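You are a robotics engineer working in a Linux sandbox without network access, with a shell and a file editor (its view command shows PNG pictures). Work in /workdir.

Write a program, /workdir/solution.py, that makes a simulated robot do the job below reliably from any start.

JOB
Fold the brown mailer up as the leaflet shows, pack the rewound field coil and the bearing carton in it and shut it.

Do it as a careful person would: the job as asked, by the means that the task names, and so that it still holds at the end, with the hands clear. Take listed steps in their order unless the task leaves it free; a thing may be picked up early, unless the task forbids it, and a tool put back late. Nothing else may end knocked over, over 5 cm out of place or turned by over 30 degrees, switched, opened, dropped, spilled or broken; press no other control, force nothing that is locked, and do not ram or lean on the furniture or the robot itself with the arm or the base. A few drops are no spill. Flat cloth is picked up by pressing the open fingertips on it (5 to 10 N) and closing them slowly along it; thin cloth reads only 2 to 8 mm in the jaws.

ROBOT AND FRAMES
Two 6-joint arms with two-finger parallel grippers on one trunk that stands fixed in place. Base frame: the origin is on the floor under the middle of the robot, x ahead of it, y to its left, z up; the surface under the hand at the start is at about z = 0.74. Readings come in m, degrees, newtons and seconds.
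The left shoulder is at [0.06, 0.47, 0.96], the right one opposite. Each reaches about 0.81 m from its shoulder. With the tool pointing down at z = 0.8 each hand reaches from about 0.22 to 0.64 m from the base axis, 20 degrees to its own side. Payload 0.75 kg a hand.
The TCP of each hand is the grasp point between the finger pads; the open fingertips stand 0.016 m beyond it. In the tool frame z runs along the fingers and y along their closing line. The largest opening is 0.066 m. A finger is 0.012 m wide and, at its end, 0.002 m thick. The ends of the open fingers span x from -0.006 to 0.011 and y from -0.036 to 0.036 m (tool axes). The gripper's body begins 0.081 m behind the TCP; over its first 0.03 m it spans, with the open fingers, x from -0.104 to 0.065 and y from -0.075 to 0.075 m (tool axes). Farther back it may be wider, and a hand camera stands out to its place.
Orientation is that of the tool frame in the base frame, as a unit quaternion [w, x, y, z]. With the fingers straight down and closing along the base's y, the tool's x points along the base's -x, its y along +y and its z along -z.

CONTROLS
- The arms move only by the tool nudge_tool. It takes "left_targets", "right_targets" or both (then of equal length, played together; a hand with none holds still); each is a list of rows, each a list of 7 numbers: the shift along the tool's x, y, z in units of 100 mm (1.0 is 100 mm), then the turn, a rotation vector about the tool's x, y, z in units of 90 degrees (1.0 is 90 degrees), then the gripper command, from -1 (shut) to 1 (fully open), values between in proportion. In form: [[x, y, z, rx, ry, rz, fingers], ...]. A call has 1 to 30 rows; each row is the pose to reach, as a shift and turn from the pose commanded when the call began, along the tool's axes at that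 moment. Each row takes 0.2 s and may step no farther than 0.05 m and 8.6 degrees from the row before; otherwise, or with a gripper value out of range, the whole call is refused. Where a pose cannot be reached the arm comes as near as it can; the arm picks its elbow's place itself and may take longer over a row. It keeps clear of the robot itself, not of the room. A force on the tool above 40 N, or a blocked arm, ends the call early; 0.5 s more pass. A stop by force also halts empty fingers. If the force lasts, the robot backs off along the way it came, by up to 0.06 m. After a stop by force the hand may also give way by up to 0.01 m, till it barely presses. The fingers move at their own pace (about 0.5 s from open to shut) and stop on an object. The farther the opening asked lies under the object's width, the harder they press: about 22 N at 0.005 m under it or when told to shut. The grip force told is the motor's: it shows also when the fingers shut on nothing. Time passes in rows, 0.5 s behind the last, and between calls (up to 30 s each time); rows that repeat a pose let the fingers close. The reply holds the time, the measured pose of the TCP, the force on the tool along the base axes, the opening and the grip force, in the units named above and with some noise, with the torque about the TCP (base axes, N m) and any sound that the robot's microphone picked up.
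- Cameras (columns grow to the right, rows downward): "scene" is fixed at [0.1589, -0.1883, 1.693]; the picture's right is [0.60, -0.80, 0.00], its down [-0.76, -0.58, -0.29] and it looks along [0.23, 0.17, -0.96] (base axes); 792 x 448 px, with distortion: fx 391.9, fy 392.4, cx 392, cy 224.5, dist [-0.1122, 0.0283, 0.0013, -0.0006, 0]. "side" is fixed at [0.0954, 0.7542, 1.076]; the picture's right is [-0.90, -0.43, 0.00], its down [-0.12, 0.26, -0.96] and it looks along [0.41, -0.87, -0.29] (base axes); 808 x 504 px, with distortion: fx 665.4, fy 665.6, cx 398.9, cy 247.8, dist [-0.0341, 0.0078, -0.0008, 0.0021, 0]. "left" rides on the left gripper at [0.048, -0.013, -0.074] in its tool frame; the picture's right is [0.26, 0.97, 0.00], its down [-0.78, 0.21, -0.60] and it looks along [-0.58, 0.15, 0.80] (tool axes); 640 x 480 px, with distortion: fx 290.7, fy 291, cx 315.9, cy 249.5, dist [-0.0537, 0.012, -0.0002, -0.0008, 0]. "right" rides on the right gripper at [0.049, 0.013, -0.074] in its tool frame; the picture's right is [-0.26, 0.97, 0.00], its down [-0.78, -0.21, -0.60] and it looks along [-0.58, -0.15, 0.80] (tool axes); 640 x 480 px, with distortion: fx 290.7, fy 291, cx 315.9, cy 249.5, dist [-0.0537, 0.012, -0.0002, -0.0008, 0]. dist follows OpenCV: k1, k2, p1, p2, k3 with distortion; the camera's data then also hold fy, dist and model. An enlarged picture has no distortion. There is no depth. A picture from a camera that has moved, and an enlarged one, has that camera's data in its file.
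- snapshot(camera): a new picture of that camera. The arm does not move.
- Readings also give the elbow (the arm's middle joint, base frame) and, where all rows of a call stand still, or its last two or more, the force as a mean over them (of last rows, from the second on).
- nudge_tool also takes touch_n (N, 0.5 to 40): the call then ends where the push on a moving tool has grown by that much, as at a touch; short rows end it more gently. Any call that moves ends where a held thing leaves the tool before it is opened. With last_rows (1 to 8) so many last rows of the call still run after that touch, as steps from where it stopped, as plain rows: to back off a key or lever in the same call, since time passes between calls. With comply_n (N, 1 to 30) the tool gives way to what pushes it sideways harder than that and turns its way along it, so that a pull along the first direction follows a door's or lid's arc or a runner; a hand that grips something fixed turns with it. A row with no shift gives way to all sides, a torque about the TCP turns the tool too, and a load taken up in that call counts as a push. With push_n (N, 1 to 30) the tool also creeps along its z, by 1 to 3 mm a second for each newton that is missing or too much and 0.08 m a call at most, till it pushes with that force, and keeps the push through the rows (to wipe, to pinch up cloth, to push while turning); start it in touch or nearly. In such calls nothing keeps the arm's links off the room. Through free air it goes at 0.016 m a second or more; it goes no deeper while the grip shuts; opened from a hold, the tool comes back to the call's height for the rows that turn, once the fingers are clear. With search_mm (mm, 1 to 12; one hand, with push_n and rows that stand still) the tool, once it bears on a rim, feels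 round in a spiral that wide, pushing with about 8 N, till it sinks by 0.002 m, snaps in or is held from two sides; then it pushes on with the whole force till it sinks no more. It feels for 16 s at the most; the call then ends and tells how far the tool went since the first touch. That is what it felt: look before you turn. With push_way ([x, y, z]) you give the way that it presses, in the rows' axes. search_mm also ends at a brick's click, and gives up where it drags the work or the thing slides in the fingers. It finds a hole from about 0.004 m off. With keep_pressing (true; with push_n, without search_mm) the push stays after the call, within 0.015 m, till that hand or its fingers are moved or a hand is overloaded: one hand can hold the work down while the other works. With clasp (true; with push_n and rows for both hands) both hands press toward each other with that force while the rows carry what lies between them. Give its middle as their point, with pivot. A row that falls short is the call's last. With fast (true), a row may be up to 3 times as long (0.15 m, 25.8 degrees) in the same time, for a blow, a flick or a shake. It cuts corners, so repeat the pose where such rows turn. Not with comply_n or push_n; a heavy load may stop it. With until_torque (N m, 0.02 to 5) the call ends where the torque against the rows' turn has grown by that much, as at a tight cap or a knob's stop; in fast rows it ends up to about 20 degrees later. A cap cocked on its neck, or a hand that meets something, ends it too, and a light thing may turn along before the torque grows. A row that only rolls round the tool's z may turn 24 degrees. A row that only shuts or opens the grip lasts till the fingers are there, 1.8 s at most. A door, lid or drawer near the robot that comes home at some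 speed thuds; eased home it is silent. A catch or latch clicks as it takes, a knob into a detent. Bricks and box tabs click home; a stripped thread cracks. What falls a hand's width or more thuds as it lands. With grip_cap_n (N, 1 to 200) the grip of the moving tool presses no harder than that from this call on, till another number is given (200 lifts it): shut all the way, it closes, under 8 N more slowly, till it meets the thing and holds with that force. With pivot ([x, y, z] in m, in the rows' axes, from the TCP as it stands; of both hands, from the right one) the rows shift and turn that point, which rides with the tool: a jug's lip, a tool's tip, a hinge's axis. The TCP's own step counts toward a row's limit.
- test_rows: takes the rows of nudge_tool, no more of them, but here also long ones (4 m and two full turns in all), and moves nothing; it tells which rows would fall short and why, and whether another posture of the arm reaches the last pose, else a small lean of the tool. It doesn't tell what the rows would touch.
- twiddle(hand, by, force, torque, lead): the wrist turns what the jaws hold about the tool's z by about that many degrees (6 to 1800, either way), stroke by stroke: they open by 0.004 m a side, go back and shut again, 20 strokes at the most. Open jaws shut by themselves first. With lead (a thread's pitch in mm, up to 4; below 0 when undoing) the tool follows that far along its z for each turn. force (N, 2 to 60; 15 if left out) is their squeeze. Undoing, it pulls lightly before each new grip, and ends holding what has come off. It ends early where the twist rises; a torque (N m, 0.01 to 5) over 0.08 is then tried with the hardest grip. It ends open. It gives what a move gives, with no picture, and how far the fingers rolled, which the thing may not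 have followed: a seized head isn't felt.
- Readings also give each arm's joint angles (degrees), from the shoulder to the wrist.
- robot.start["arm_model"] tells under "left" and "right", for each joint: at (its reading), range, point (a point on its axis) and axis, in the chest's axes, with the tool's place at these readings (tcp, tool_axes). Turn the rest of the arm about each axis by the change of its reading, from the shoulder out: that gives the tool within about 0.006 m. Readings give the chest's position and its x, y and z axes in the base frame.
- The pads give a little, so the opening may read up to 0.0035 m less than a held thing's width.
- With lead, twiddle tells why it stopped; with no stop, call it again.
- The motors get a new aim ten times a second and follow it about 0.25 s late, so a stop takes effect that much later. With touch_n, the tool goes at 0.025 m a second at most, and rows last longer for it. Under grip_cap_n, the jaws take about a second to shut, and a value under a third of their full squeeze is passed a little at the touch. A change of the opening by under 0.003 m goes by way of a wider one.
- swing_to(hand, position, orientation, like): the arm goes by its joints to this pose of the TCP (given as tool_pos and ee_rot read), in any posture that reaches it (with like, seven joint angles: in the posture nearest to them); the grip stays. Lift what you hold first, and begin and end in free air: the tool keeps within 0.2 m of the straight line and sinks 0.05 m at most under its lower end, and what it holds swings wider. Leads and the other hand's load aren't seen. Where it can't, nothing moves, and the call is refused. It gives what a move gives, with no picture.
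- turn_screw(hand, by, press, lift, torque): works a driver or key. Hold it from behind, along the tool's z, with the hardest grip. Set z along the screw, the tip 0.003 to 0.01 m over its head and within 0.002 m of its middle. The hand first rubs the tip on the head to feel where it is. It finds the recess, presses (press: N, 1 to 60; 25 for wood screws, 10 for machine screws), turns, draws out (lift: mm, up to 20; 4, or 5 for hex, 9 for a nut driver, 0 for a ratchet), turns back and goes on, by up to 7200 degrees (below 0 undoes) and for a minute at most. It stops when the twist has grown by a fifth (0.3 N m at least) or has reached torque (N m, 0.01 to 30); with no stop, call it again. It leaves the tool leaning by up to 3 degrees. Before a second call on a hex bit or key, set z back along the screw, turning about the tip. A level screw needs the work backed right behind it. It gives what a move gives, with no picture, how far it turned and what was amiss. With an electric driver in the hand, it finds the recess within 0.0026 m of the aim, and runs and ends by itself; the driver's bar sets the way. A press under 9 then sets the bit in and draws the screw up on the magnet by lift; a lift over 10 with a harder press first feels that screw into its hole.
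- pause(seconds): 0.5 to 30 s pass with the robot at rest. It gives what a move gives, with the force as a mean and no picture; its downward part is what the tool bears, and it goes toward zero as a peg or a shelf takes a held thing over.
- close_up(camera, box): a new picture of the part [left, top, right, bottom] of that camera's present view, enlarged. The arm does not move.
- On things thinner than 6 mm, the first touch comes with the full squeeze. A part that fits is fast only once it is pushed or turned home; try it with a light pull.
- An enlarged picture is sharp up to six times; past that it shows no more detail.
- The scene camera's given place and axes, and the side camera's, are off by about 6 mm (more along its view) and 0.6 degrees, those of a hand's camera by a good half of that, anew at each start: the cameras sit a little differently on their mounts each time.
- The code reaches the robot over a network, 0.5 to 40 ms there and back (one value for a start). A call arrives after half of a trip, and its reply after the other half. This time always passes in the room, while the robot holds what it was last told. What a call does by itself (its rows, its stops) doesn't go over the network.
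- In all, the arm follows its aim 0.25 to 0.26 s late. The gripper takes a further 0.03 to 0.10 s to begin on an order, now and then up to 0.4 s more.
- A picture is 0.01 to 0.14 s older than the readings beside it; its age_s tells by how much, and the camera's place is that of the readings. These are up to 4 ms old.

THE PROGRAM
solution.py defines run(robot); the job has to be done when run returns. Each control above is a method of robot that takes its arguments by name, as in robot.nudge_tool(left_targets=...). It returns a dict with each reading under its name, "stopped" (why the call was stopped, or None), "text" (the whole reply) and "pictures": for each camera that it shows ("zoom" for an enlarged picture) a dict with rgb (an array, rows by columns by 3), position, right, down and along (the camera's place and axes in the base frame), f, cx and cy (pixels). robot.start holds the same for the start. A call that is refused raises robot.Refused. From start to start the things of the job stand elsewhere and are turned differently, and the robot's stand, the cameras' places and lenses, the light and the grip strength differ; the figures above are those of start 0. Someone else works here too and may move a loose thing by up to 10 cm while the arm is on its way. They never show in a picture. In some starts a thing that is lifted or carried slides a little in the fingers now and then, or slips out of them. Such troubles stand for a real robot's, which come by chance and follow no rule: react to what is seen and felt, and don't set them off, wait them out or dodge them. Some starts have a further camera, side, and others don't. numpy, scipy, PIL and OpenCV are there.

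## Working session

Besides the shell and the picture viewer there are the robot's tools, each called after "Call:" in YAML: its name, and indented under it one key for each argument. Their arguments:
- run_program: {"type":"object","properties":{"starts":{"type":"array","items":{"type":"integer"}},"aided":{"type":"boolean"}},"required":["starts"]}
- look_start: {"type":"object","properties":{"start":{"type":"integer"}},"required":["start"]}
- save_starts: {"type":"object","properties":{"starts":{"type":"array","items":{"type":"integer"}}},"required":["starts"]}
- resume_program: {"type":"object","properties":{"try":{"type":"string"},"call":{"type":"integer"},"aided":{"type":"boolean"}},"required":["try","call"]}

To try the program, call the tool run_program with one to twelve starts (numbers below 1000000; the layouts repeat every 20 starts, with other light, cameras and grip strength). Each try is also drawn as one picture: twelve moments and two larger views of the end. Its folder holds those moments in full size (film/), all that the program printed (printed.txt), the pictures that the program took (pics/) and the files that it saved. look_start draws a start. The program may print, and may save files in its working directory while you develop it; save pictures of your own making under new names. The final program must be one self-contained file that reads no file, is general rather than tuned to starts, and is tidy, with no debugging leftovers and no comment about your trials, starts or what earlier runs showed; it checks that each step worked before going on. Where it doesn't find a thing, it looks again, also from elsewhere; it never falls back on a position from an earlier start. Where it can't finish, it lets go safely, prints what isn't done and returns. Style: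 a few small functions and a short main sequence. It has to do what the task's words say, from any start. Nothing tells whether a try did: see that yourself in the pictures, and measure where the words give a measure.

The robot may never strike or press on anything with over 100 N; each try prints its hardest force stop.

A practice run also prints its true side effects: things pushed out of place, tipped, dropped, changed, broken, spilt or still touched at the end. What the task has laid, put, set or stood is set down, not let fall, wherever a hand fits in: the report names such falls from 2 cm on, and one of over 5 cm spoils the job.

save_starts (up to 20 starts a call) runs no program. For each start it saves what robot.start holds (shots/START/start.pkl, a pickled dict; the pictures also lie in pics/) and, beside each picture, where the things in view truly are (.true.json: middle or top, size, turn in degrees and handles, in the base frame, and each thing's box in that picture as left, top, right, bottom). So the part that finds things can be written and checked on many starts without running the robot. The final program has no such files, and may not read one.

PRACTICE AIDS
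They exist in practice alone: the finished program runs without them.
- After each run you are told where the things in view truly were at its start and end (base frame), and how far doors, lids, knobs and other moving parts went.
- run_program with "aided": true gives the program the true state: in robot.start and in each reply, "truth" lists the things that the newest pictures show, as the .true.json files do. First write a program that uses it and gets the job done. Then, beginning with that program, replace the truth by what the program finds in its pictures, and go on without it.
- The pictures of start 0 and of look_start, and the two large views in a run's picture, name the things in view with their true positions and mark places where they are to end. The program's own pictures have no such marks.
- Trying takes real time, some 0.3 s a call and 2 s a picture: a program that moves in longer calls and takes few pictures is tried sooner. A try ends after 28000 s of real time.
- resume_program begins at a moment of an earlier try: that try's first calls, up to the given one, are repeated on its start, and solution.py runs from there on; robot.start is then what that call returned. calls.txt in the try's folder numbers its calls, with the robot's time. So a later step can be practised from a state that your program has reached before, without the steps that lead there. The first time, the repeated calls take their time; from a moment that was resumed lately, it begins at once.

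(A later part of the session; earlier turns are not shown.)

```bash
cd /workdir && ls && wc -l src/*.py && cat src/a_arm.py
```

```text
__pycache__
ed.py
kin.py
last.sh
lib.py
mk.py
mont.py
old
pics
rep.py
runs
shots
sim.py
solution.py
src
start0
survey.pkl
tmp
vis0.py
  331 src/a_arm.py
   88 src/b_box.py
  235 src/c_see.py
  332 src/d_ops.py
  135 src/e_close.py
   70 src/x_main.py
   83 src/y_dev.py
   20 src/z_steps.py
 1294 total
"""Fold the brown mailer, pack the field coil and the bearing carton in it, and shut it.

Lengths are in mm. The mailer's frame has its origin under the middle of the floor panel, u toward
the lid, v to the left and z up. Moves are written for the left hand and mirrored for the right.
"""
from collections import namedtuple
from contextlib import suppress

import cv2
import numpy as np
from scipy.ndimage import map_coordinates
from scipy.optimize import least_squares
from scipy.spatial.transform import Rotation

rad = np.radians
X, Y, Z = np.eye(3)


class Trouble(Exception):
    """A step that could not be done."""


def turn(vector):
    return Rotation.from_rotvec(vector).as_matrix()


def rotvec(matrix):
    return Rotation.from_matrix(matrix).as_rotvec()


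def about(axis, degrees):
    return turn(np.multiply(axis, rad(degrees)))


def cos(degrees):
    return np.cos(rad(degrees))


def sin(degrees):
    return np.sin(rad(degrees))


# ---------------------------------------------------------------- arms

UPPER_ARM, FOREARM, HAND = np.array([59.55, 0, 300]), 300, 199.8
LIMITS = rad([[-175, -104, 18, -175, -105, -175], [175, 70, 178, 175, 126, 175]])
STIFFNESS = 1000 * np.array([43, 265, 227, 10.4, 60, 10.4])
TIP = np.array([2.5, 0, 15.6])
OPEN = 66
TABLE = 740
MIDDLE = np.array([350, 0, 850])

# A tool's place and axes, the jaws' opening, and the force and torque that the tool is to exert there.
Pose = namedtuple("Pose", "place axes grip load", defaults=[np.zeros(6)])


def chain(side, q):
    """The tool's place and axes, and each joint's place and axis."""
    shoulder = np.array([60, 470 * side, 960])
    waist = turn(Z * q[0])
    upper = waist @ turn(Y * q[1])
    fore = upper @ turn(Y * q[2])
    rolled = fore @ turn(Z * q[3])
    tool = rolled @ turn(Y * q[4]) @ turn(Z * q[5])
    elbow = shoulder + upper @ UPPER_ARM
    wrist = elbow + fore[:, 2] * FOREARM
    places = np.array([shoulder, shoulder, elbow, wrist, wrist, wrist])
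    axes = np.array([Z, waist[:, 1], waist[:, 1], fore[:, 2], rolled[:, 1], tool[:, 2]])
    return wrist + tool[:, 2] * HAND, tool, places, axes


def forward(side, q):
    return chain(side, q)[:2]


def jacobian(side, q):
    p, _, places, axes = chain(side, q)
    return np.vstack([np.cross(axes, p - places).T, axes.T])


def inverse(side, p, R, near):
    """The joint angles for a pose; of the wrist's two postures, the one nearer to `near`."""
    w = p - R[:, 2] * HAND - [60, 470 * side, 960]
    upper, kink = np.linalg.norm(UPPER_ARM), np.arctan2(UPPER_ARM[0], UPPER_ARM[2])
    bend = np.arccos(np.clip((w @ w - upper ** 2 - FOREARM ** 2) / (2 * upper * FOREARM), -1, 1))
    waist = np.arctan2(w[1], w[0])
    lift = np.arctan2(np.hypot(*w[:2]), w[2]) - np.arctan2(FOREARM * np.sin(bend), upper + FOREARM * np.cos(bend))
    W = (turn(Z * waist) @ turn(Y * (lift + bend))).T @ R
    postures = [np.array([waist, lift - kink, bend + kink, np.arctan2(s * W[1, 2], s * W[0, 2]),
                          s * np.arccos(np.clip(W[2, 2], -1, 1)), np.arctan2(s * W[2, 1], -s * W[2, 0])]) for s in (1, -1)]
    for q in postures:
        q[5] += 2 * np.pi * np.round((near[5] - q[5]) / (2 * np.pi))
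    return min(postures, key=lambda q: np.linalg.norm(q - near))


def gap(a, b):
    """Shift and turn that lead from pose b to pose a."""
    return np.r_[a[0] - b[0], rotvec(a[1] @ b[1].T)]


class Arm:
    """One arm, with its errors of build and a running estimate of how its soft joints trail their commands.

    The errors are the joints' zeros (6 numbers), the stand's shift (3) and tilt (2), and the
    camera's shift (3) and turn (3). The estimate holds the error of the remembered command (6 numbers), each joint's friction
    band (6) and steady lag (6), and what the arm's weight adds to lag (3) and band (2).
    """

    def __init__(self, name, reply):
        self.name, self.side = name, 1 if name == "left" else -1
        self.errors, self.way, self.grip = np.zeros(17), np.zeros(6), OPEN
        self.state = np.r_[np.zeros(6), rad([.15, .7, .45, .25, .2, .2]), np.zeros(11)]
        self.doubt = np.diag(rad([0] * 6 + [.06, .2, .15, .1, .1, .1, .05, .2, .15, .05, .1, .05,
                                            .5, .3, .2, .2, .2]) ** 2)
        self.read(reply)
        self.restart()

    def read(self, reply):
        q = rad(np.delete(reply[self.name + "_joint angles"], 2)) * [self.side * -1, 1, 1, self.side * -1, 1, self.side * -1]
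        told = (1000 * np.array(reply[self.name + "_tool_pos"]),
                Rotation.from_quat(np.roll(reply[self.name + "_ee_rot"], -1)).as_matrix())
        weight = np.array([10] * 3 + [1000] * 3)
        self.q = q + np.linalg.lstsq(np.vstack([jacobian(self.side, q) * weight[:, None], 2000 * np.eye(6)]),
                                     np.r_[gap(told, forward(self.side, q)) * weight, np.zeros(6)], rcond=None)[0]
        self.opening = 1000 * reply[self.name + "_opening"]

    def restart(self):
        """Take up from where the arm stands, as the robot does after a stop."""
        self.goal, self.sent, self.load = self.q.copy(), forward(self.side, self.q), np.zeros(6)
        self.shift(np.zeros(3))

    def shift(self, miss):
        """Put a miss down to the remembered command, which is in doubt from then on."""
        self.sent = self.sent[0] + miss, self.sent[1]
        self.doubt[:6], self.doubt[:, :6] = 0, 0
        self.doubt[:6, :6] = np.diag([4] * 3 + [.01] * 3) ** 2

    def lag_terms(self, q, way):
        p, R, places, axes = chain(self.side, q)
        lever = -np.cross(axes, p - 120 * R[:, 2] - places)[:, 2] / [1, 500, 300, 1, 80, 1]
        weight = np.zeros((6, 5))
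        weight[[1, 2, 4], [0, 1, 2]] = lever[[1, 2, 4]]
        weight[[1, 2], [3, 4]] = way[1:3] * (1 - abs(lever[1:3]))
        return np.hstack([-np.diag(way), np.eye(6), weight])

    def command(self, q, way, load):
        """Joint command under which the arm comes to q and exerts this load there."""
        return q - self.lag_terms(q, way) @ self.state[6:] + jacobian(self.side, q).T @ load / STIFFNESS

    def learn(self, before):
        """Kalman update from a stop in free air."""
        moved = ((abs(self.q - before) > rad(.1)) | ((self.goal - self.q) * self.way > 0)) & (self.way != 0)
        here, J = forward(self.side, self.q), jacobian(self.side, self.q)
        carry = np.eye(6)
        carry[:3, 3:] = np.cross(here[0] - MIDDLE, np.eye(3))
        H = np.hstack([carry, J @ self.lag_terms(self.q, self.way)])
        noise = J * (rad([.05, .12, .1, .12, .1, .12]) * np.where(moved, 1, 8)) ** 2 @ J.T
        self.doubt += np.diag(rad([0] * 6 + [.005] * 6 + [.01, .03, .03, .02, .02, .02] + [0] * 5) ** 2)
        gain = self.doubt @ H.T @ np.linalg.inv(H @ self.doubt @ H.T + noise + np.diag([.2] * 3 + [.001] * 3) ** 2)
        self.state += gain @ (gap(here, self.sent) - H @ self.state)
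        self.doubt -= gain @ H @ self.doubt
        fix = carry @ self.state[:6]
        self.sent = self.sent[0] + fix[:3], turn(fix[3:]) @ self.sent[1]
        self.state[:6] = 0

    def stand(self):
        shoulder, tilt = np.array([60, 470 * self.side, 960]), turn(np.r_[self.errors[9:11], 0])
        return shoulder + self.errors[6:9] - tilt @ shoulder, tilt

    def tool(self, q):
        """Where the tool truly is at these joint readings."""
        (shift, tilt), (p, R) = self.stand(), forward(self.side, q + self.errors[:6])
        return shift + tilt @ p, tilt @ R

    def joints(self, pose, near):
        """The joint readings for a pose; where a joint would pass its limit, the hand leans a little instead."""
        shift, tilt = self.stand()
        q = inverse(self.side, tilt.T @ (pose[0] - shift), tilt.T @ pose[1], near) - self.errors[:6]
        for _ in range(4):
            over = q - np.clip(q, *LIMITS)
            if not over.any():
                break
            rows = np.vstack([np.diag([1] * 3 + [20] * 3) @ jacobian(self.side, q), np.diag(1e4 * (over != 0))])
            q -= np.linalg.lstsq(rows, np.r_[np.zeros(6), 1e4 * over], rcond=None)[0]
        miss = gap(self.tool(q), pose)
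        if np.linalg.norm(miss[:3]) > 5 or np.linalg.norm(miss[3:]) > rad(12):
            raise Trouble(f"a place is out of the {self.name} arm's reach")
        return q

    def actual(self):
        return Pose(*self.tool(self.q), self.grip, self.load)

    def aim(self):
        return Pose(*self.tool(self.goal), self.grip, self.load)

    def line(self, poses, step):
        """Joint rows along straight lines through the poses."""
        rows, q, (p0, R0, _, f0) = [], self.goal, self.aim()
        for p, R, g, f in poses:
            w = rotvec(R0.T @ R)
            n = max(1, int(np.ceil(max(np.linalg.norm(p - p0) / step, np.linalg.norm(w) / rad(7.5)) - .01)))
            for t in np.arange(1, n + 1) / n:
                q = self.joints((p0 + (p - p0) * t, R0 @ turn(w * t)), q)
                rows.append((q, g, f0 + (f - f0) * t))
            p0, R0, f0 = p, R, f
        return rows


class Rig:
    """Both arms: turns lists of poses into calls of the robot."""

    def __init__(self, robot):
        self.robot, self.reply, self.clicks, self.trail = robot, robot.start, 0, []
        self.arms = self.left, self.right = Arm("left", robot.start), Arm("right", robot.start)

    def take(self, reply):
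        self.reply, self.clicks = reply, self.clicks + str(reply.get("heard")).count("click")
        for arm in self.arms:
            arm.read(reply)
            if reply["stopped"]:
                arm.restart()

    def send(self, plans, **options):
        """Play rows of (command, goal, way, grip, load), cut up into the steps that the robot takes."""
        rows, last = [], {arm: inverse(arm.side, *arm.sent, arm.goal) for arm in plans}
        for k in range(max(map(len, plans.values()))):
            row = {arm: plan[min(k, len(plan) - 1)] for arm, plan in plans.items()}
            steps = [gap(forward(arm.side, row[arm][0]), forward(arm.side, last[arm])) for arm in plans]
            n = max(1, *(int(np.ceil(max(np.linalg.norm(s[:3]) / 46, np.linalg.norm(s[3:]) / rad(8.1)))) for s in steps))
            rows += [{arm: (last[arm] + (row[arm][0] - last[arm]) * j / n, *row[arm][1:]) for arm in plans}
                     for j in range(1, n + 1)]
            last = {arm: row[arm][0] for arm in plans}
        for first in range(0, len(rows), 30):
            targets = {arm.name + "_targets": [] for arm in plans}
            for arm in plans:
                p0, R0 = arm.sent
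                for row in rows[first:first + 30]:
                    command, arm.goal, arm.way, arm.grip, arm.load = row[arm]
                    p, R = arm.sent = forward(arm.side, command)
                    targets[arm.name + "_targets"].append(
                        np.r_[R0.T @ (p - p0) / 100, rotvec(R0.T @ R) / rad(90), np.clip(2 * arm.grip / OPEN - 1, -1, 1)].tolist())
            self.take(self.robot.nudge_tool(**targets, **options))
            played = rows[first:first + 30]
            why = next((key for key in self.reply if "out of reach" in key), self.reply["stopped"])
            if why:
                played = played[:np.argmin([sum(np.linalg.norm(row[arm][1] - arm.q) for arm in plans) for row in played])]
            self.trail.append({arm: [(row[arm][1], row[arm][3]) for row in played] for arm in plans})
            if why:
                for arm in () if self.reply["stopped"] else plans:
                    arm.restart()
                if "left the tool" not in why:
                    raise Trouble(why[:70])
                return self.send({arm: [row[arm] for row in rows[first + len(played):]] for arm in plans}, **options)

    def play(self, paths, rest=False, free=False, **options):
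        """Follow joint rows. rest: end with the joints' friction unloaded; free: the path ends in
        free air, where lag can be learned."""
        plans = {}
        for arm, rows in paths.items():
            way, mark, plans[arm] = arm.way, arm.q, []
            for q, grip, load in rows + rows[-1:] * free:
                moves = abs(q - mark) > rad(.04)
                way, mark = np.where(moves, np.sign(q - mark), way), np.where(moves, q, mark)
                plans[arm].append((arm.command(q, way, load), q, way, grip, load))
            if rest:
                plans[arm].append((arm.command(q, 0 * way, load), q, 0 * way, grip, load))
        before = {arm: arm.q for arm in paths}
        self.send(plans, **options)
        for arm in paths:
            if free:
                arm.learn(before[arm])
            elif np.linalg.norm(arm.actual().place - arm.aim().place) > 24:
                raise Trouble(f"something is in the {arm.name} hand's way")

    def move(self, arm, *poses, step=40, **options):
        self.play({arm: arm.line(poses, step)}, **options)

    def swing(self, targets, flipped=()):
        """Go through free air by the joints, both arms at once if both are given. The arms named
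        in `flipped` end with the wrist bent upward."""
        paths = {}
        for arm, pose in targets.items():
            q = arm.joints(pose, np.eye(6)[4] * (-999 if arm in flipped else 999))
            steps = jacobian(arm.side, (q + arm.goal) / 2) @ (q - arm.goal)
            n = 1 + int(max(np.linalg.norm(steps[:3]) / 42, np.linalg.norm(steps[3:]) / rad(7.4)))
            share = np.tile(np.arange(1, n + 1)[:, None] / n, 6)
            if q[4] * arm.goal[4] < 0:  # the forearm must not roll while the wrist passes through straight
                before, at, after = np.sort(np.clip((rad([-16, 0, 16]) - arm.goal[4]) / (q - arm.goal)[4], .01, .99))
                share[:, 3] = np.interp(share[:, 3], [0, before, after, 1], [0, at, at, 1])
            paths[arm] = [(arm.goal + (q - arm.goal) * row, pose.grip, pose.load) for row in share]
        self.play(paths, free=True, grip_cap_n=200)

    def reach(self, arm, *poses, within=.8, step=40):
        """Move through free air and trim the last pose until the arm truly stands there."""
        self.move(arm, *poses, step=step, free=True)
        for _ in range(3):
            if np.linalg.norm(arm.actual()[0] - poses[-1][0]) < within:
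                break
            self.move(arm, poses[-1], free=True)

    def steer(self, paths, step=6, most=14):
        """Move against the card's springs, and add to the commands till the hands are as low as they should be."""
        added = dict.fromkeys(paths, 0)
        for _ in range(5):
            self.play({arm: arm.line(poses, step) for arm, poses in paths.items()})
            high = {arm: (arm.actual().place - poses[-1].place)[2] for arm, poses in paths.items()}
            if max(map(abs, high.values())) < 2:
                return
            for arm in paths:
                added[arm] += high[arm]
                arm.shift(high[arm] * Z)
            if max(added.values()) > most:
                raise Trouble("something is in the hand's way")
            paths = {arm: poses[-1:] for arm, poses in paths.items()}

    def press(self, arm, load):
        """Exert another load where the arm stands."""
        self.send({arm: [(arm.command(arm.goal, np.zeros(6), load), arm.goal, np.zeros(6), arm.grip, load)]})

    def jaws(self, arm, opening, **options):
        """Move the fingers alone, and wait till they stand."""
        self.trail.append({arm: [(arm.goal, arm.grip)] * 4})
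        for _ in range(4):
            before = arm.opening
            self.take(self.robot.nudge_tool(**{arm.name + "_targets": [[0] * 6 + [2 * opening / OPEN - 1]] * 2}, **options))
            arm.grip = opening
            if abs(arm.opening - before) < .5 or abs(arm.opening - opening) < 1:
                break

    def wait(self, seconds):
        self.take(self.robot.pause(seconds=seconds))
```

```bash
cd /workdir && cat src/b_box.py src/c_see.py
```

```text
# ---------------------------------------------------------------- the mailer

CARD = 3
EAR = [(59.6, 90), (118, 90), (116, 116.7), (101, 142), (63.5, 142), (59.6, 139)]
WING = [(123, 82), (222.5, 82), (203.5, 136), (169, 136), (153, 125), (138, 112), (128.5, 99.5), (124.5, 90)]
TUCK = [(228.6, 77.5), (266, 77.5), (274, 76), (280.4, 71.5), (284.9, 65), (286.5, 57)]
INNER = [(54, 163.1), (51, 224.2), (40, 224.2), (39, 226.5), (19, 226.5), (18, 224.2)]
NOTCH = [(-119.5, 11), (-114, 9.6), (-108.6, 0), (-114, -9.6), (-119.5, -11)]


def band(u0, u1, v0, v1):
    return [(u0, v0), (u1, v0), (u1, v1), (u0, v1)]


def die_cut():
    """Each panel's parent, a point on its crease, the crease's axis and its outline on the flat blank."""
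    panels = {"floor": (None, (0, 0), X, band(-56.5, 56.5, -93.3, 93.3)),
              "front": ("floor", (-56.5, 0), Y, band(-119.5, -56.5, -90, 90) + NOTCH),
              "back": ("floor", (56.5, 0), -Y, band(56.5, 119.5, -90, 90)),
              "lid": ("back", (119.5, 0), -Y, band(119.5, 228.6, -82, 82)),
              "tuck": ("lid", (228.6, 0), -Y, [(u, -v) for u, v in TUCK] + TUCK[::-1])}
    for name, s in ("left ", 1), ("right ", -1):
        for part, parent, v, outline in (
                ("front ear", "front", 90, [(-u, v) for u, v in EAR[::-1]]), ("back ear", "back", 90, EAR),
                ("wing", "lid", 82, WING), ("outer", "floor", 93.3, band(-58, 58, 93.3, 156.3)),
                ("top", name + "outer", 156.3, band(-54, 54, 156.3, 163.1)),
                ("inner", name + "top", 163.1, INNER + [(-u, v) for u, v in INNER[::-1]])):
            panels[name + part] = parent, (0, s * v), s * X, [(a, s * b) for a, b in outline[::s]]
    return panels


PANELS = die_cut()


def unfold(folds, R=np.eye(3), p=np.zeros(3)):
    """For each panel, the turn and shift that carry it from the flat blank to its place."""
    frames = {None: (R, p)}
    for name, (parent, point, axis, _) in PANELS.items():
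        R, p = frames[parent]
        folded = R @ about(axis, folds[name])
        frames[name] = folded, p + (R - folded) @ np.r_[point, CARD / 2]
    return frames


class Mailer:
    """Where the mailer lies and how far each crease is folded (degrees)."""

    def __init__(self, origin, heading):
        self.origin, self.heading, self.folds = np.array(origin, float), heading, dict.fromkeys(PANELS, 0.)

    def frames(self):
        return unfold(self.folds, about(Z, self.heading), self.origin)

    def fold(self, arm, part):
        return self.folds[part if part in PANELS else f"{arm.name} {part}"]

    def local(self, arm, shift):
        """A shift in the base frame, as it is given for the left side."""
        return about(Z, -self.heading) @ shift * [1, arm.side, 1]

    def spot(self, arm, point, folds):
        """Where a point of the flat blank comes under these folds, and which way the card faces there.

        The point lies on the last panel named, and is given for the left side."""
        names = [part if part in PANELS else "left " + part for part in folds]
        present = {name: self.folds[name.replace("left", arm.name)] for name in PANELS}
        R, p = unfold(present | dict(zip(names, folds.values())))[names[-1]]
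        return R @ point + p, R[:, 2]

    def tipped(self, pose, point, axis, angle):
        """Where a hand that holds the mailer goes when the mailer is turned about a line."""
        M = about(Z, self.heading)
        centre, R = self.origin + M @ point, about(M @ axis / np.linalg.norm(axis), angle)
        return pose._replace(place=centre + R @ (pose.place - centre), axes=R @ pose.axes)

    def pose(self, arm, place, roll, lean=0, pitch=0, grip=0, finger=0, force=(0, 0, 0), skew=0, yaw=0):
        """The pose that puts a fingertip at a place given for the left side.

        The hand, pointing down, has its camera at the bearing `roll` from u; then it leans
        toward its own side and pitches toward the robot. finger: 1 or -1 along the left
        tool's y, or 0 for midway between both.
        """
        s, M = arm.side, about(Z, self.heading)
        R = M @ about(Z, s * yaw) @ about(Y, -pitch) @ about(X, -s * lean) @ about(Z, s * roll) @ np.diag([1, -1, -1]) @ about(Y, skew)
        tip, force = R @ (TIP + Y * s * finger * grip / 2), M @ np.multiply(force, [1, s, 1])
        return Pose(self.origin + M @ np.multiply(place, [1, s, 1]) - tip, R, grip, np.r_[force, np.cross(tip, force)])


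# ---------------------------------------------------------------- seeing

NAMES = list(PANELS)


def chart():
    """A map of the flat blank that holds each panel's number plus one, 1 mm a pixel."""
    labels = np.zeros((601, 601), "u1")
    for k, (*_, outline) in enumerate(PANELS.values()):
        cv2.fillPoly(labels, [np.int32(16 * (np.array(outline)[:, ::-1] + 300))], k + 1, shift=4)
    return labels


CHART = chart()


def panel_at(points):
    u, v = np.clip(np.rint(points[..., :2] + 300), 0, 600).astype(int).T
    return CHART[u, v].astype(int) - 1


def rims():
    """Points along all outlines: their panel, place and outward direction, and the crease that they lie on (0: none)."""
    found = []
    for k, (parent, *_, outline) in enumerate(PANELS.values()):
        corners = np.c_[outline, np.full(len(outline), CARD / 2)]
        for a, b in zip(corners, np.roll(corners, -1, 0)):
            length = np.linalg.norm(b - a)
            out = np.cross(b - a, Z) / length
            for along in np.linspace(0, 1, int(length / 4) + 2)[1:-1]:
                point = a + (b - a) * along
                beyond = panel_at(point + 1.2 * out)
                hinged = beyond >= 0 and (NAMES[beyond] == parent or PANELS[NAMES[beyond]][0] == NAMES[k])
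                found.append((k, point, out, max(k, beyond) if hinged else 0))
    return map(np.array, zip(*found))


RIM_PANEL, RIM, RIM_OUT, RIM_CREASE = rims()


def unit(vectors):
    return vectors / (np.linalg.norm(vectors, axis=-1, keepdims=True) + 1e-9)


def stacked(box):
    return [np.array(part) for part in zip(*list(box.frames().values())[1:])]


def carried(frames, panels, points):
    return np.einsum("nij,nj->ni", frames[0][panels], points) + frames[1][panels]


def first_hit(frames, eye, points, own):
    """How far along the way from the eye to each point another panel than its own is met (1: at the point)."""
    nearest = np.full(len(points), np.inf)
    for k, (R, p) in enumerate(zip(*frames)):
        start, way = (eye - p) @ R, (points - eye) @ R
        share = (CARD * (start[2] > CARD / 2) - start[2]) / (way[:, 2] + 1e-9)
        met = (panel_at(start + share[:, None] * way) == k) & (share > 0) & (own != k)
        nearest[met] = np.minimum(nearest, share)[met]
    return nearest


def lens(arm):
    """A hand camera's place and axes in the tool's frame."""
    return np.array([48.5, -12.9 * arm.side, -73.5]), about(Z, 90 - 14.85 * arm.side) @ about(X, -36.6)


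class View:
    """A picture, and where its camera was."""

    def __init__(self, picture, arm=None):
        rgb = cv2.GaussianBlur(picture["rgb"].astype("f4"), (0, 0), .6)
        total = rgb.sum(2) + 30
        self.picture, self.light, self.brown = picture, np.log(total), (rgb[..., 0] - rgb[..., 1]) / total
        robot = (total < .5 * np.percentile(total, 75)) & (self.brown < .05)
        self.clear = 1 - cv2.dilate(cv2.morphologyEx(robot.astype("f4"), cv2.MORPH_OPEN, np.ones((5, 5))), np.ones((7, 7)))
        u, _, v = np.linalg.svd(np.c_[picture["right"], picture["down"], picture["along"]])
        self.arm, self.place, self.axes = arm, 1000 * np.array(picture["position"]), u @ v
        if arm:
            tool = self.axes @ lens(arm)[1].T
            self.q = inverse(arm.side, self.place - tool @ lens(arm)[0], tool, arm.q)
            self.place, self.axes = self.camera()

    def camera(self):
        """Where a hand's camera truly was, as far as the arm's errors are known."""
        (p, R), (place, axes), errors = self.arm.tool(self.q), lens(self.arm), self.arm.errors
        return p + R @ (place + errors[11:14]), R @ turn(errors[14:]) @ axes

    def pixels(self, points):
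        c, seen = self.picture, (points - self.place) @ self.axes
        x, y = np.moveaxis(seen[..., :2] / np.maximum(seen[..., 2:], 1), -1, 0)
        k1, k2, p1, p2, k3 = c.get("dist", np.zeros(5))
        r = np.minimum(x * x + y * y, 3)
        gain = 1 + k1 * r + k2 * r ** 2 + k3 * r ** 3
        return np.stack([(x * gain + 2 * p1 * x * y + p2 * (r + 2 * x * x)) * c["f"] + c["cx"],
                         (y * gain + 2 * p2 * x * y + p1 * (r + 2 * y * y)) * c.get("fy", c["f"]) + c["cy"]], -1)

    def edges(self, box):
        """The rim points in sight: their panels, places on the blank, outward directions in the picture,
        and whether they stand against the background."""
        frames, folds = stacked(box), np.array([box.folds[name] for name in NAMES])
        R, middle = frames[0][RIM_PANEL], carried(frames, RIM_PANEL, RIM)
        ray, out = middle - self.place, np.einsum("nij,nj->ni", R, RIM_OUT)
        across = unit(np.cross(ray, np.cross(R[:, :, 2], out)))
        across *= np.sign((across * out).sum(1))[:, None]
        outermost = CARD / 2 * np.sign((across * R[:, :, 2]).sum(1))[:, None]
        points, far = middle + outermost * R[:, :, 2], np.linalg.norm(ray, axis=1)
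        keep = (first_hit(frames, self.place, points, RIM_PANEL) > 1 - 2.5 / far) & ((RIM_CREASE == 0) | (abs(folds[RIM_CREASE]) > 25))
        at = self.pixels(points)
        tangent = unit(self.pixels(points + np.cross(R[:, :, 2], out)) - at)
        normal = tangent[:, ::-1] * [1, -1]
        normal *= np.sign((normal * (self.pixels(points + across) - at)).sum(1))[:, None]
        free = np.isinf(first_hit(frames, self.place, points + across * far[:, None] / 100, RIM_PANEL))
        return RIM_PANEL[keep], (RIM + outermost * Z)[keep], normal[keep], free[keep]

    def steps(self, at, normal, free, offsets, width):
        """How much the picture looks like the card's edge (0 to 1) at these offsets from each point."""
        inner, outer = (at[:, None] + normal[:, None] * (offsets + side * width)[:, None] for side in (-1, 1))
        browner = (sample(self.brown, inner) - sample(self.brown, outer)) / .03
        lighter = (sample(self.light, inner) - sample(self.light, outer)) / .3
        step = np.where(free[:, None], browner, np.maximum(abs(browner), abs(lighter)) * INSIDE)
        return np.clip(step, 0, 1) ** 2 * sample(self.clear, inner) * sample(self.clear, outer)

    def match(self, box):
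        """The share of the box's outline in sight that the picture bears out."""
        panels, points, normal, free = self.edges(box)
        at = self.pixels(carried(stacked(box), panels, points))
        return self.steps(at, normal, free, np.zeros(1), 1.5)[free].sum() / (sample(self.clear, at)[free].sum() + 10)
INSIDE=0


def sample(image, at):
    return map_coordinates(image, [at[..., 1], at[..., 0]], order=1)


def align(views, box, place, spread, reaches):
    """Fit the card's edges to the pictures, searching ever fewer pixels round them.

    place(x) sets the box or the cameras; spread is the doubt in x beforehand. Returns x and its information."""
    x, prior = np.zeros(len(spread)), np.diag(1 / np.square(spread))
    for reach in reaches:
        place(x)
        seen, offsets = [view.edges(box) for view in views], np.linspace(-2.5, 2.5, 41) * reach

        def pixels(x):
            place(x)
            frames = stacked(box)
            return [view.pixels(carried(frames, panels, points)) for view, (panels, points, *_) in zip(views, seen)]
        at, normals = pixels(x), np.vstack([edges[2] for edges in seen])
        J = np.array([((np.vstack(pixels(x + dx / 100)) - np.vstack(at)) * normals).sum(1) for dx in np.diag(spread)]).T * 100 / spread
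        steps = np.vstack([view.steps(p, *edges[2:], offsets, max(reach / 4, 1)) for view, p, edges in zip(views, at, seen)])
        change = np.zeros_like(x)
        for _ in range(8):
            belief = steps * np.exp(-((offsets - (J @ change)[:, None]) / reach) ** 2 / 2)
            weight = belief.sum(1) / (belief.sum(1) + 1) / max(reach / 2, 1) ** 2
            information = J.T * weight @ J + prior
            change = np.linalg.solve(information, J.T @ (weight * (belief @ offsets) / (belief.sum(1) + 1e-9)) - prior @ x)
        x = x + change
    place(x)
    return x, information


def search(views, box, span, turns):
    """Move the box to where its outline fits best, within a span (mm) and among these turns."""
    shifts = np.mgrid[-span:span + 1:8, -span:span + 1:8, :1].reshape(3, -1).T
    start, scores = box.heading, np.zeros((len(turns), len(shifts)))
    for row, turned in zip(scores, turns):
        box.heading = start + turned
        for view in views:
            panels, points, normal, free = view.edges(box)
            use = np.flatnonzero(free)[::3]
            at = view.pixels(carried(stacked(box), panels[use], points[use]) + shifts[:, None]).reshape(-1, 2)
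            steps = view.steps(at, np.tile(normal[use], (len(shifts), 1)), np.ones(len(at), bool), np.zeros(1), 7)
            row += steps.reshape(len(shifts), -1).sum(1)
    turned, shift = np.unravel_index(scores.argmax(), scores.shape)
    box.origin, box.heading = box.origin + shifts[shift], start + turns[turned]


def snapshot(rig, arm):
    return View(rig.robot.snapshot(camera=arm.name)["pictures"][arm.name], arm)


# Fingertip places and hand angles that show the flat blank from all sides, about the table's middle.
SURVEY = [(350, 250, 145, 90, 0, 0), (330, 120, 160, 180, 10, 0), (410, 120, 120, 30, 10, 30), (430, 140, 170, 0, 0, -20),
          (460, 140, 170, 300, 70, -15), (380, 210, 150, 270, 75, 45), (325, 120, 150, 210, 70, 15), (350, 250, 145, 90, 0, 0)]
ERRORS = np.r_[rad([2] * 6), [4] * 3, rad([.4] * 2), [4] * 3, rad([.4] * 3)]


def from_blank(view, box):
    M = about(Z, -box.heading)
    place, axes = view.camera()
    return M @ (place - box.origin), M @ axes


def sighting(view, box):
    """Where the camera stood in the blank's frame, and the weight of that; None if the blank is not there."""
    blank, (place, axes) = Mailer(np.zeros(3), 0), from_blank(view, box)

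    def move(x):
        view.place, view.axes = place + x[:3], turn(x[3:]) @ axes
    _, information = align([view], blank, move, np.r_[[10] * 3, rad([4] * 3)], [20, 20, 14, 10, 7, 5, 3, 2, 1.5, 1.5])
    if view.match(blank) > .45:
        doubt = 2 * np.linalg.inv(information) + np.diag(np.r_[[.2] * 3, rad([.05] * 3)] ** 2)
        return view, np.linalg.cholesky(np.linalg.inv(doubt)).T


def adjust(rig, box, sightings):
    """Fit the arms' errors and the blank's place to the sightings; returns how far each is then off."""
    def misses(x):
        rig.left.errors, rig.right.errors, box.origin, box.heading = x[:17], x[17:34], np.r_[x[34:36], TABLE], x[36]
        return np.r_[np.ravel([weight @ gap(from_blank(view, box), (view.place, view.axes)) for view, weight in sightings]),
                     x[:34] / np.tile(ERRORS, 2)]
    start = np.r_[rig.left.errors, rig.right.errors, box.origin[:2], box.heading]
    best = least_squares(misses, start, x_scale=np.r_[ERRORS, ERRORS, 30, 30, 3], loss="soft_l1", f_scale=2, ftol=1e-4).x
    return np.linalg.norm(misses(best)[:-34].reshape(-1, 6), axis=1)


def calibrate(rig, box):
    """Find the flat blank, and learn from it how the arms and their cameras differ from their readings."""
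    sightings, middle = [], Mailer((0, 20, TABLE), 0)
    for *place, roll, lean, pitch in SURVEY:
        rig.swing({arm: middle.pose(arm, place, roll, lean, pitch, OPEN) for arm in rig.arms}, rig.arms if lean > 35 else ())
        for arm in rig.arms:
            view, guess = snapshot(rig, arm), Mailer(box.origin, box.heading)
            if len(sightings) < 4:
                search([view], guess, *((48, np.arange(-8, 9, 4)) if sightings else (136, np.arange(-60, 61, 4))))
            found = sighting(view, guess)
            if found:
                sightings.append(found)
                box.origin, box.heading = guess.origin, guess.heading
                off = adjust(rig, box, sightings)
    return len(sightings) > 12 and np.sort(off)[12] < 6
```

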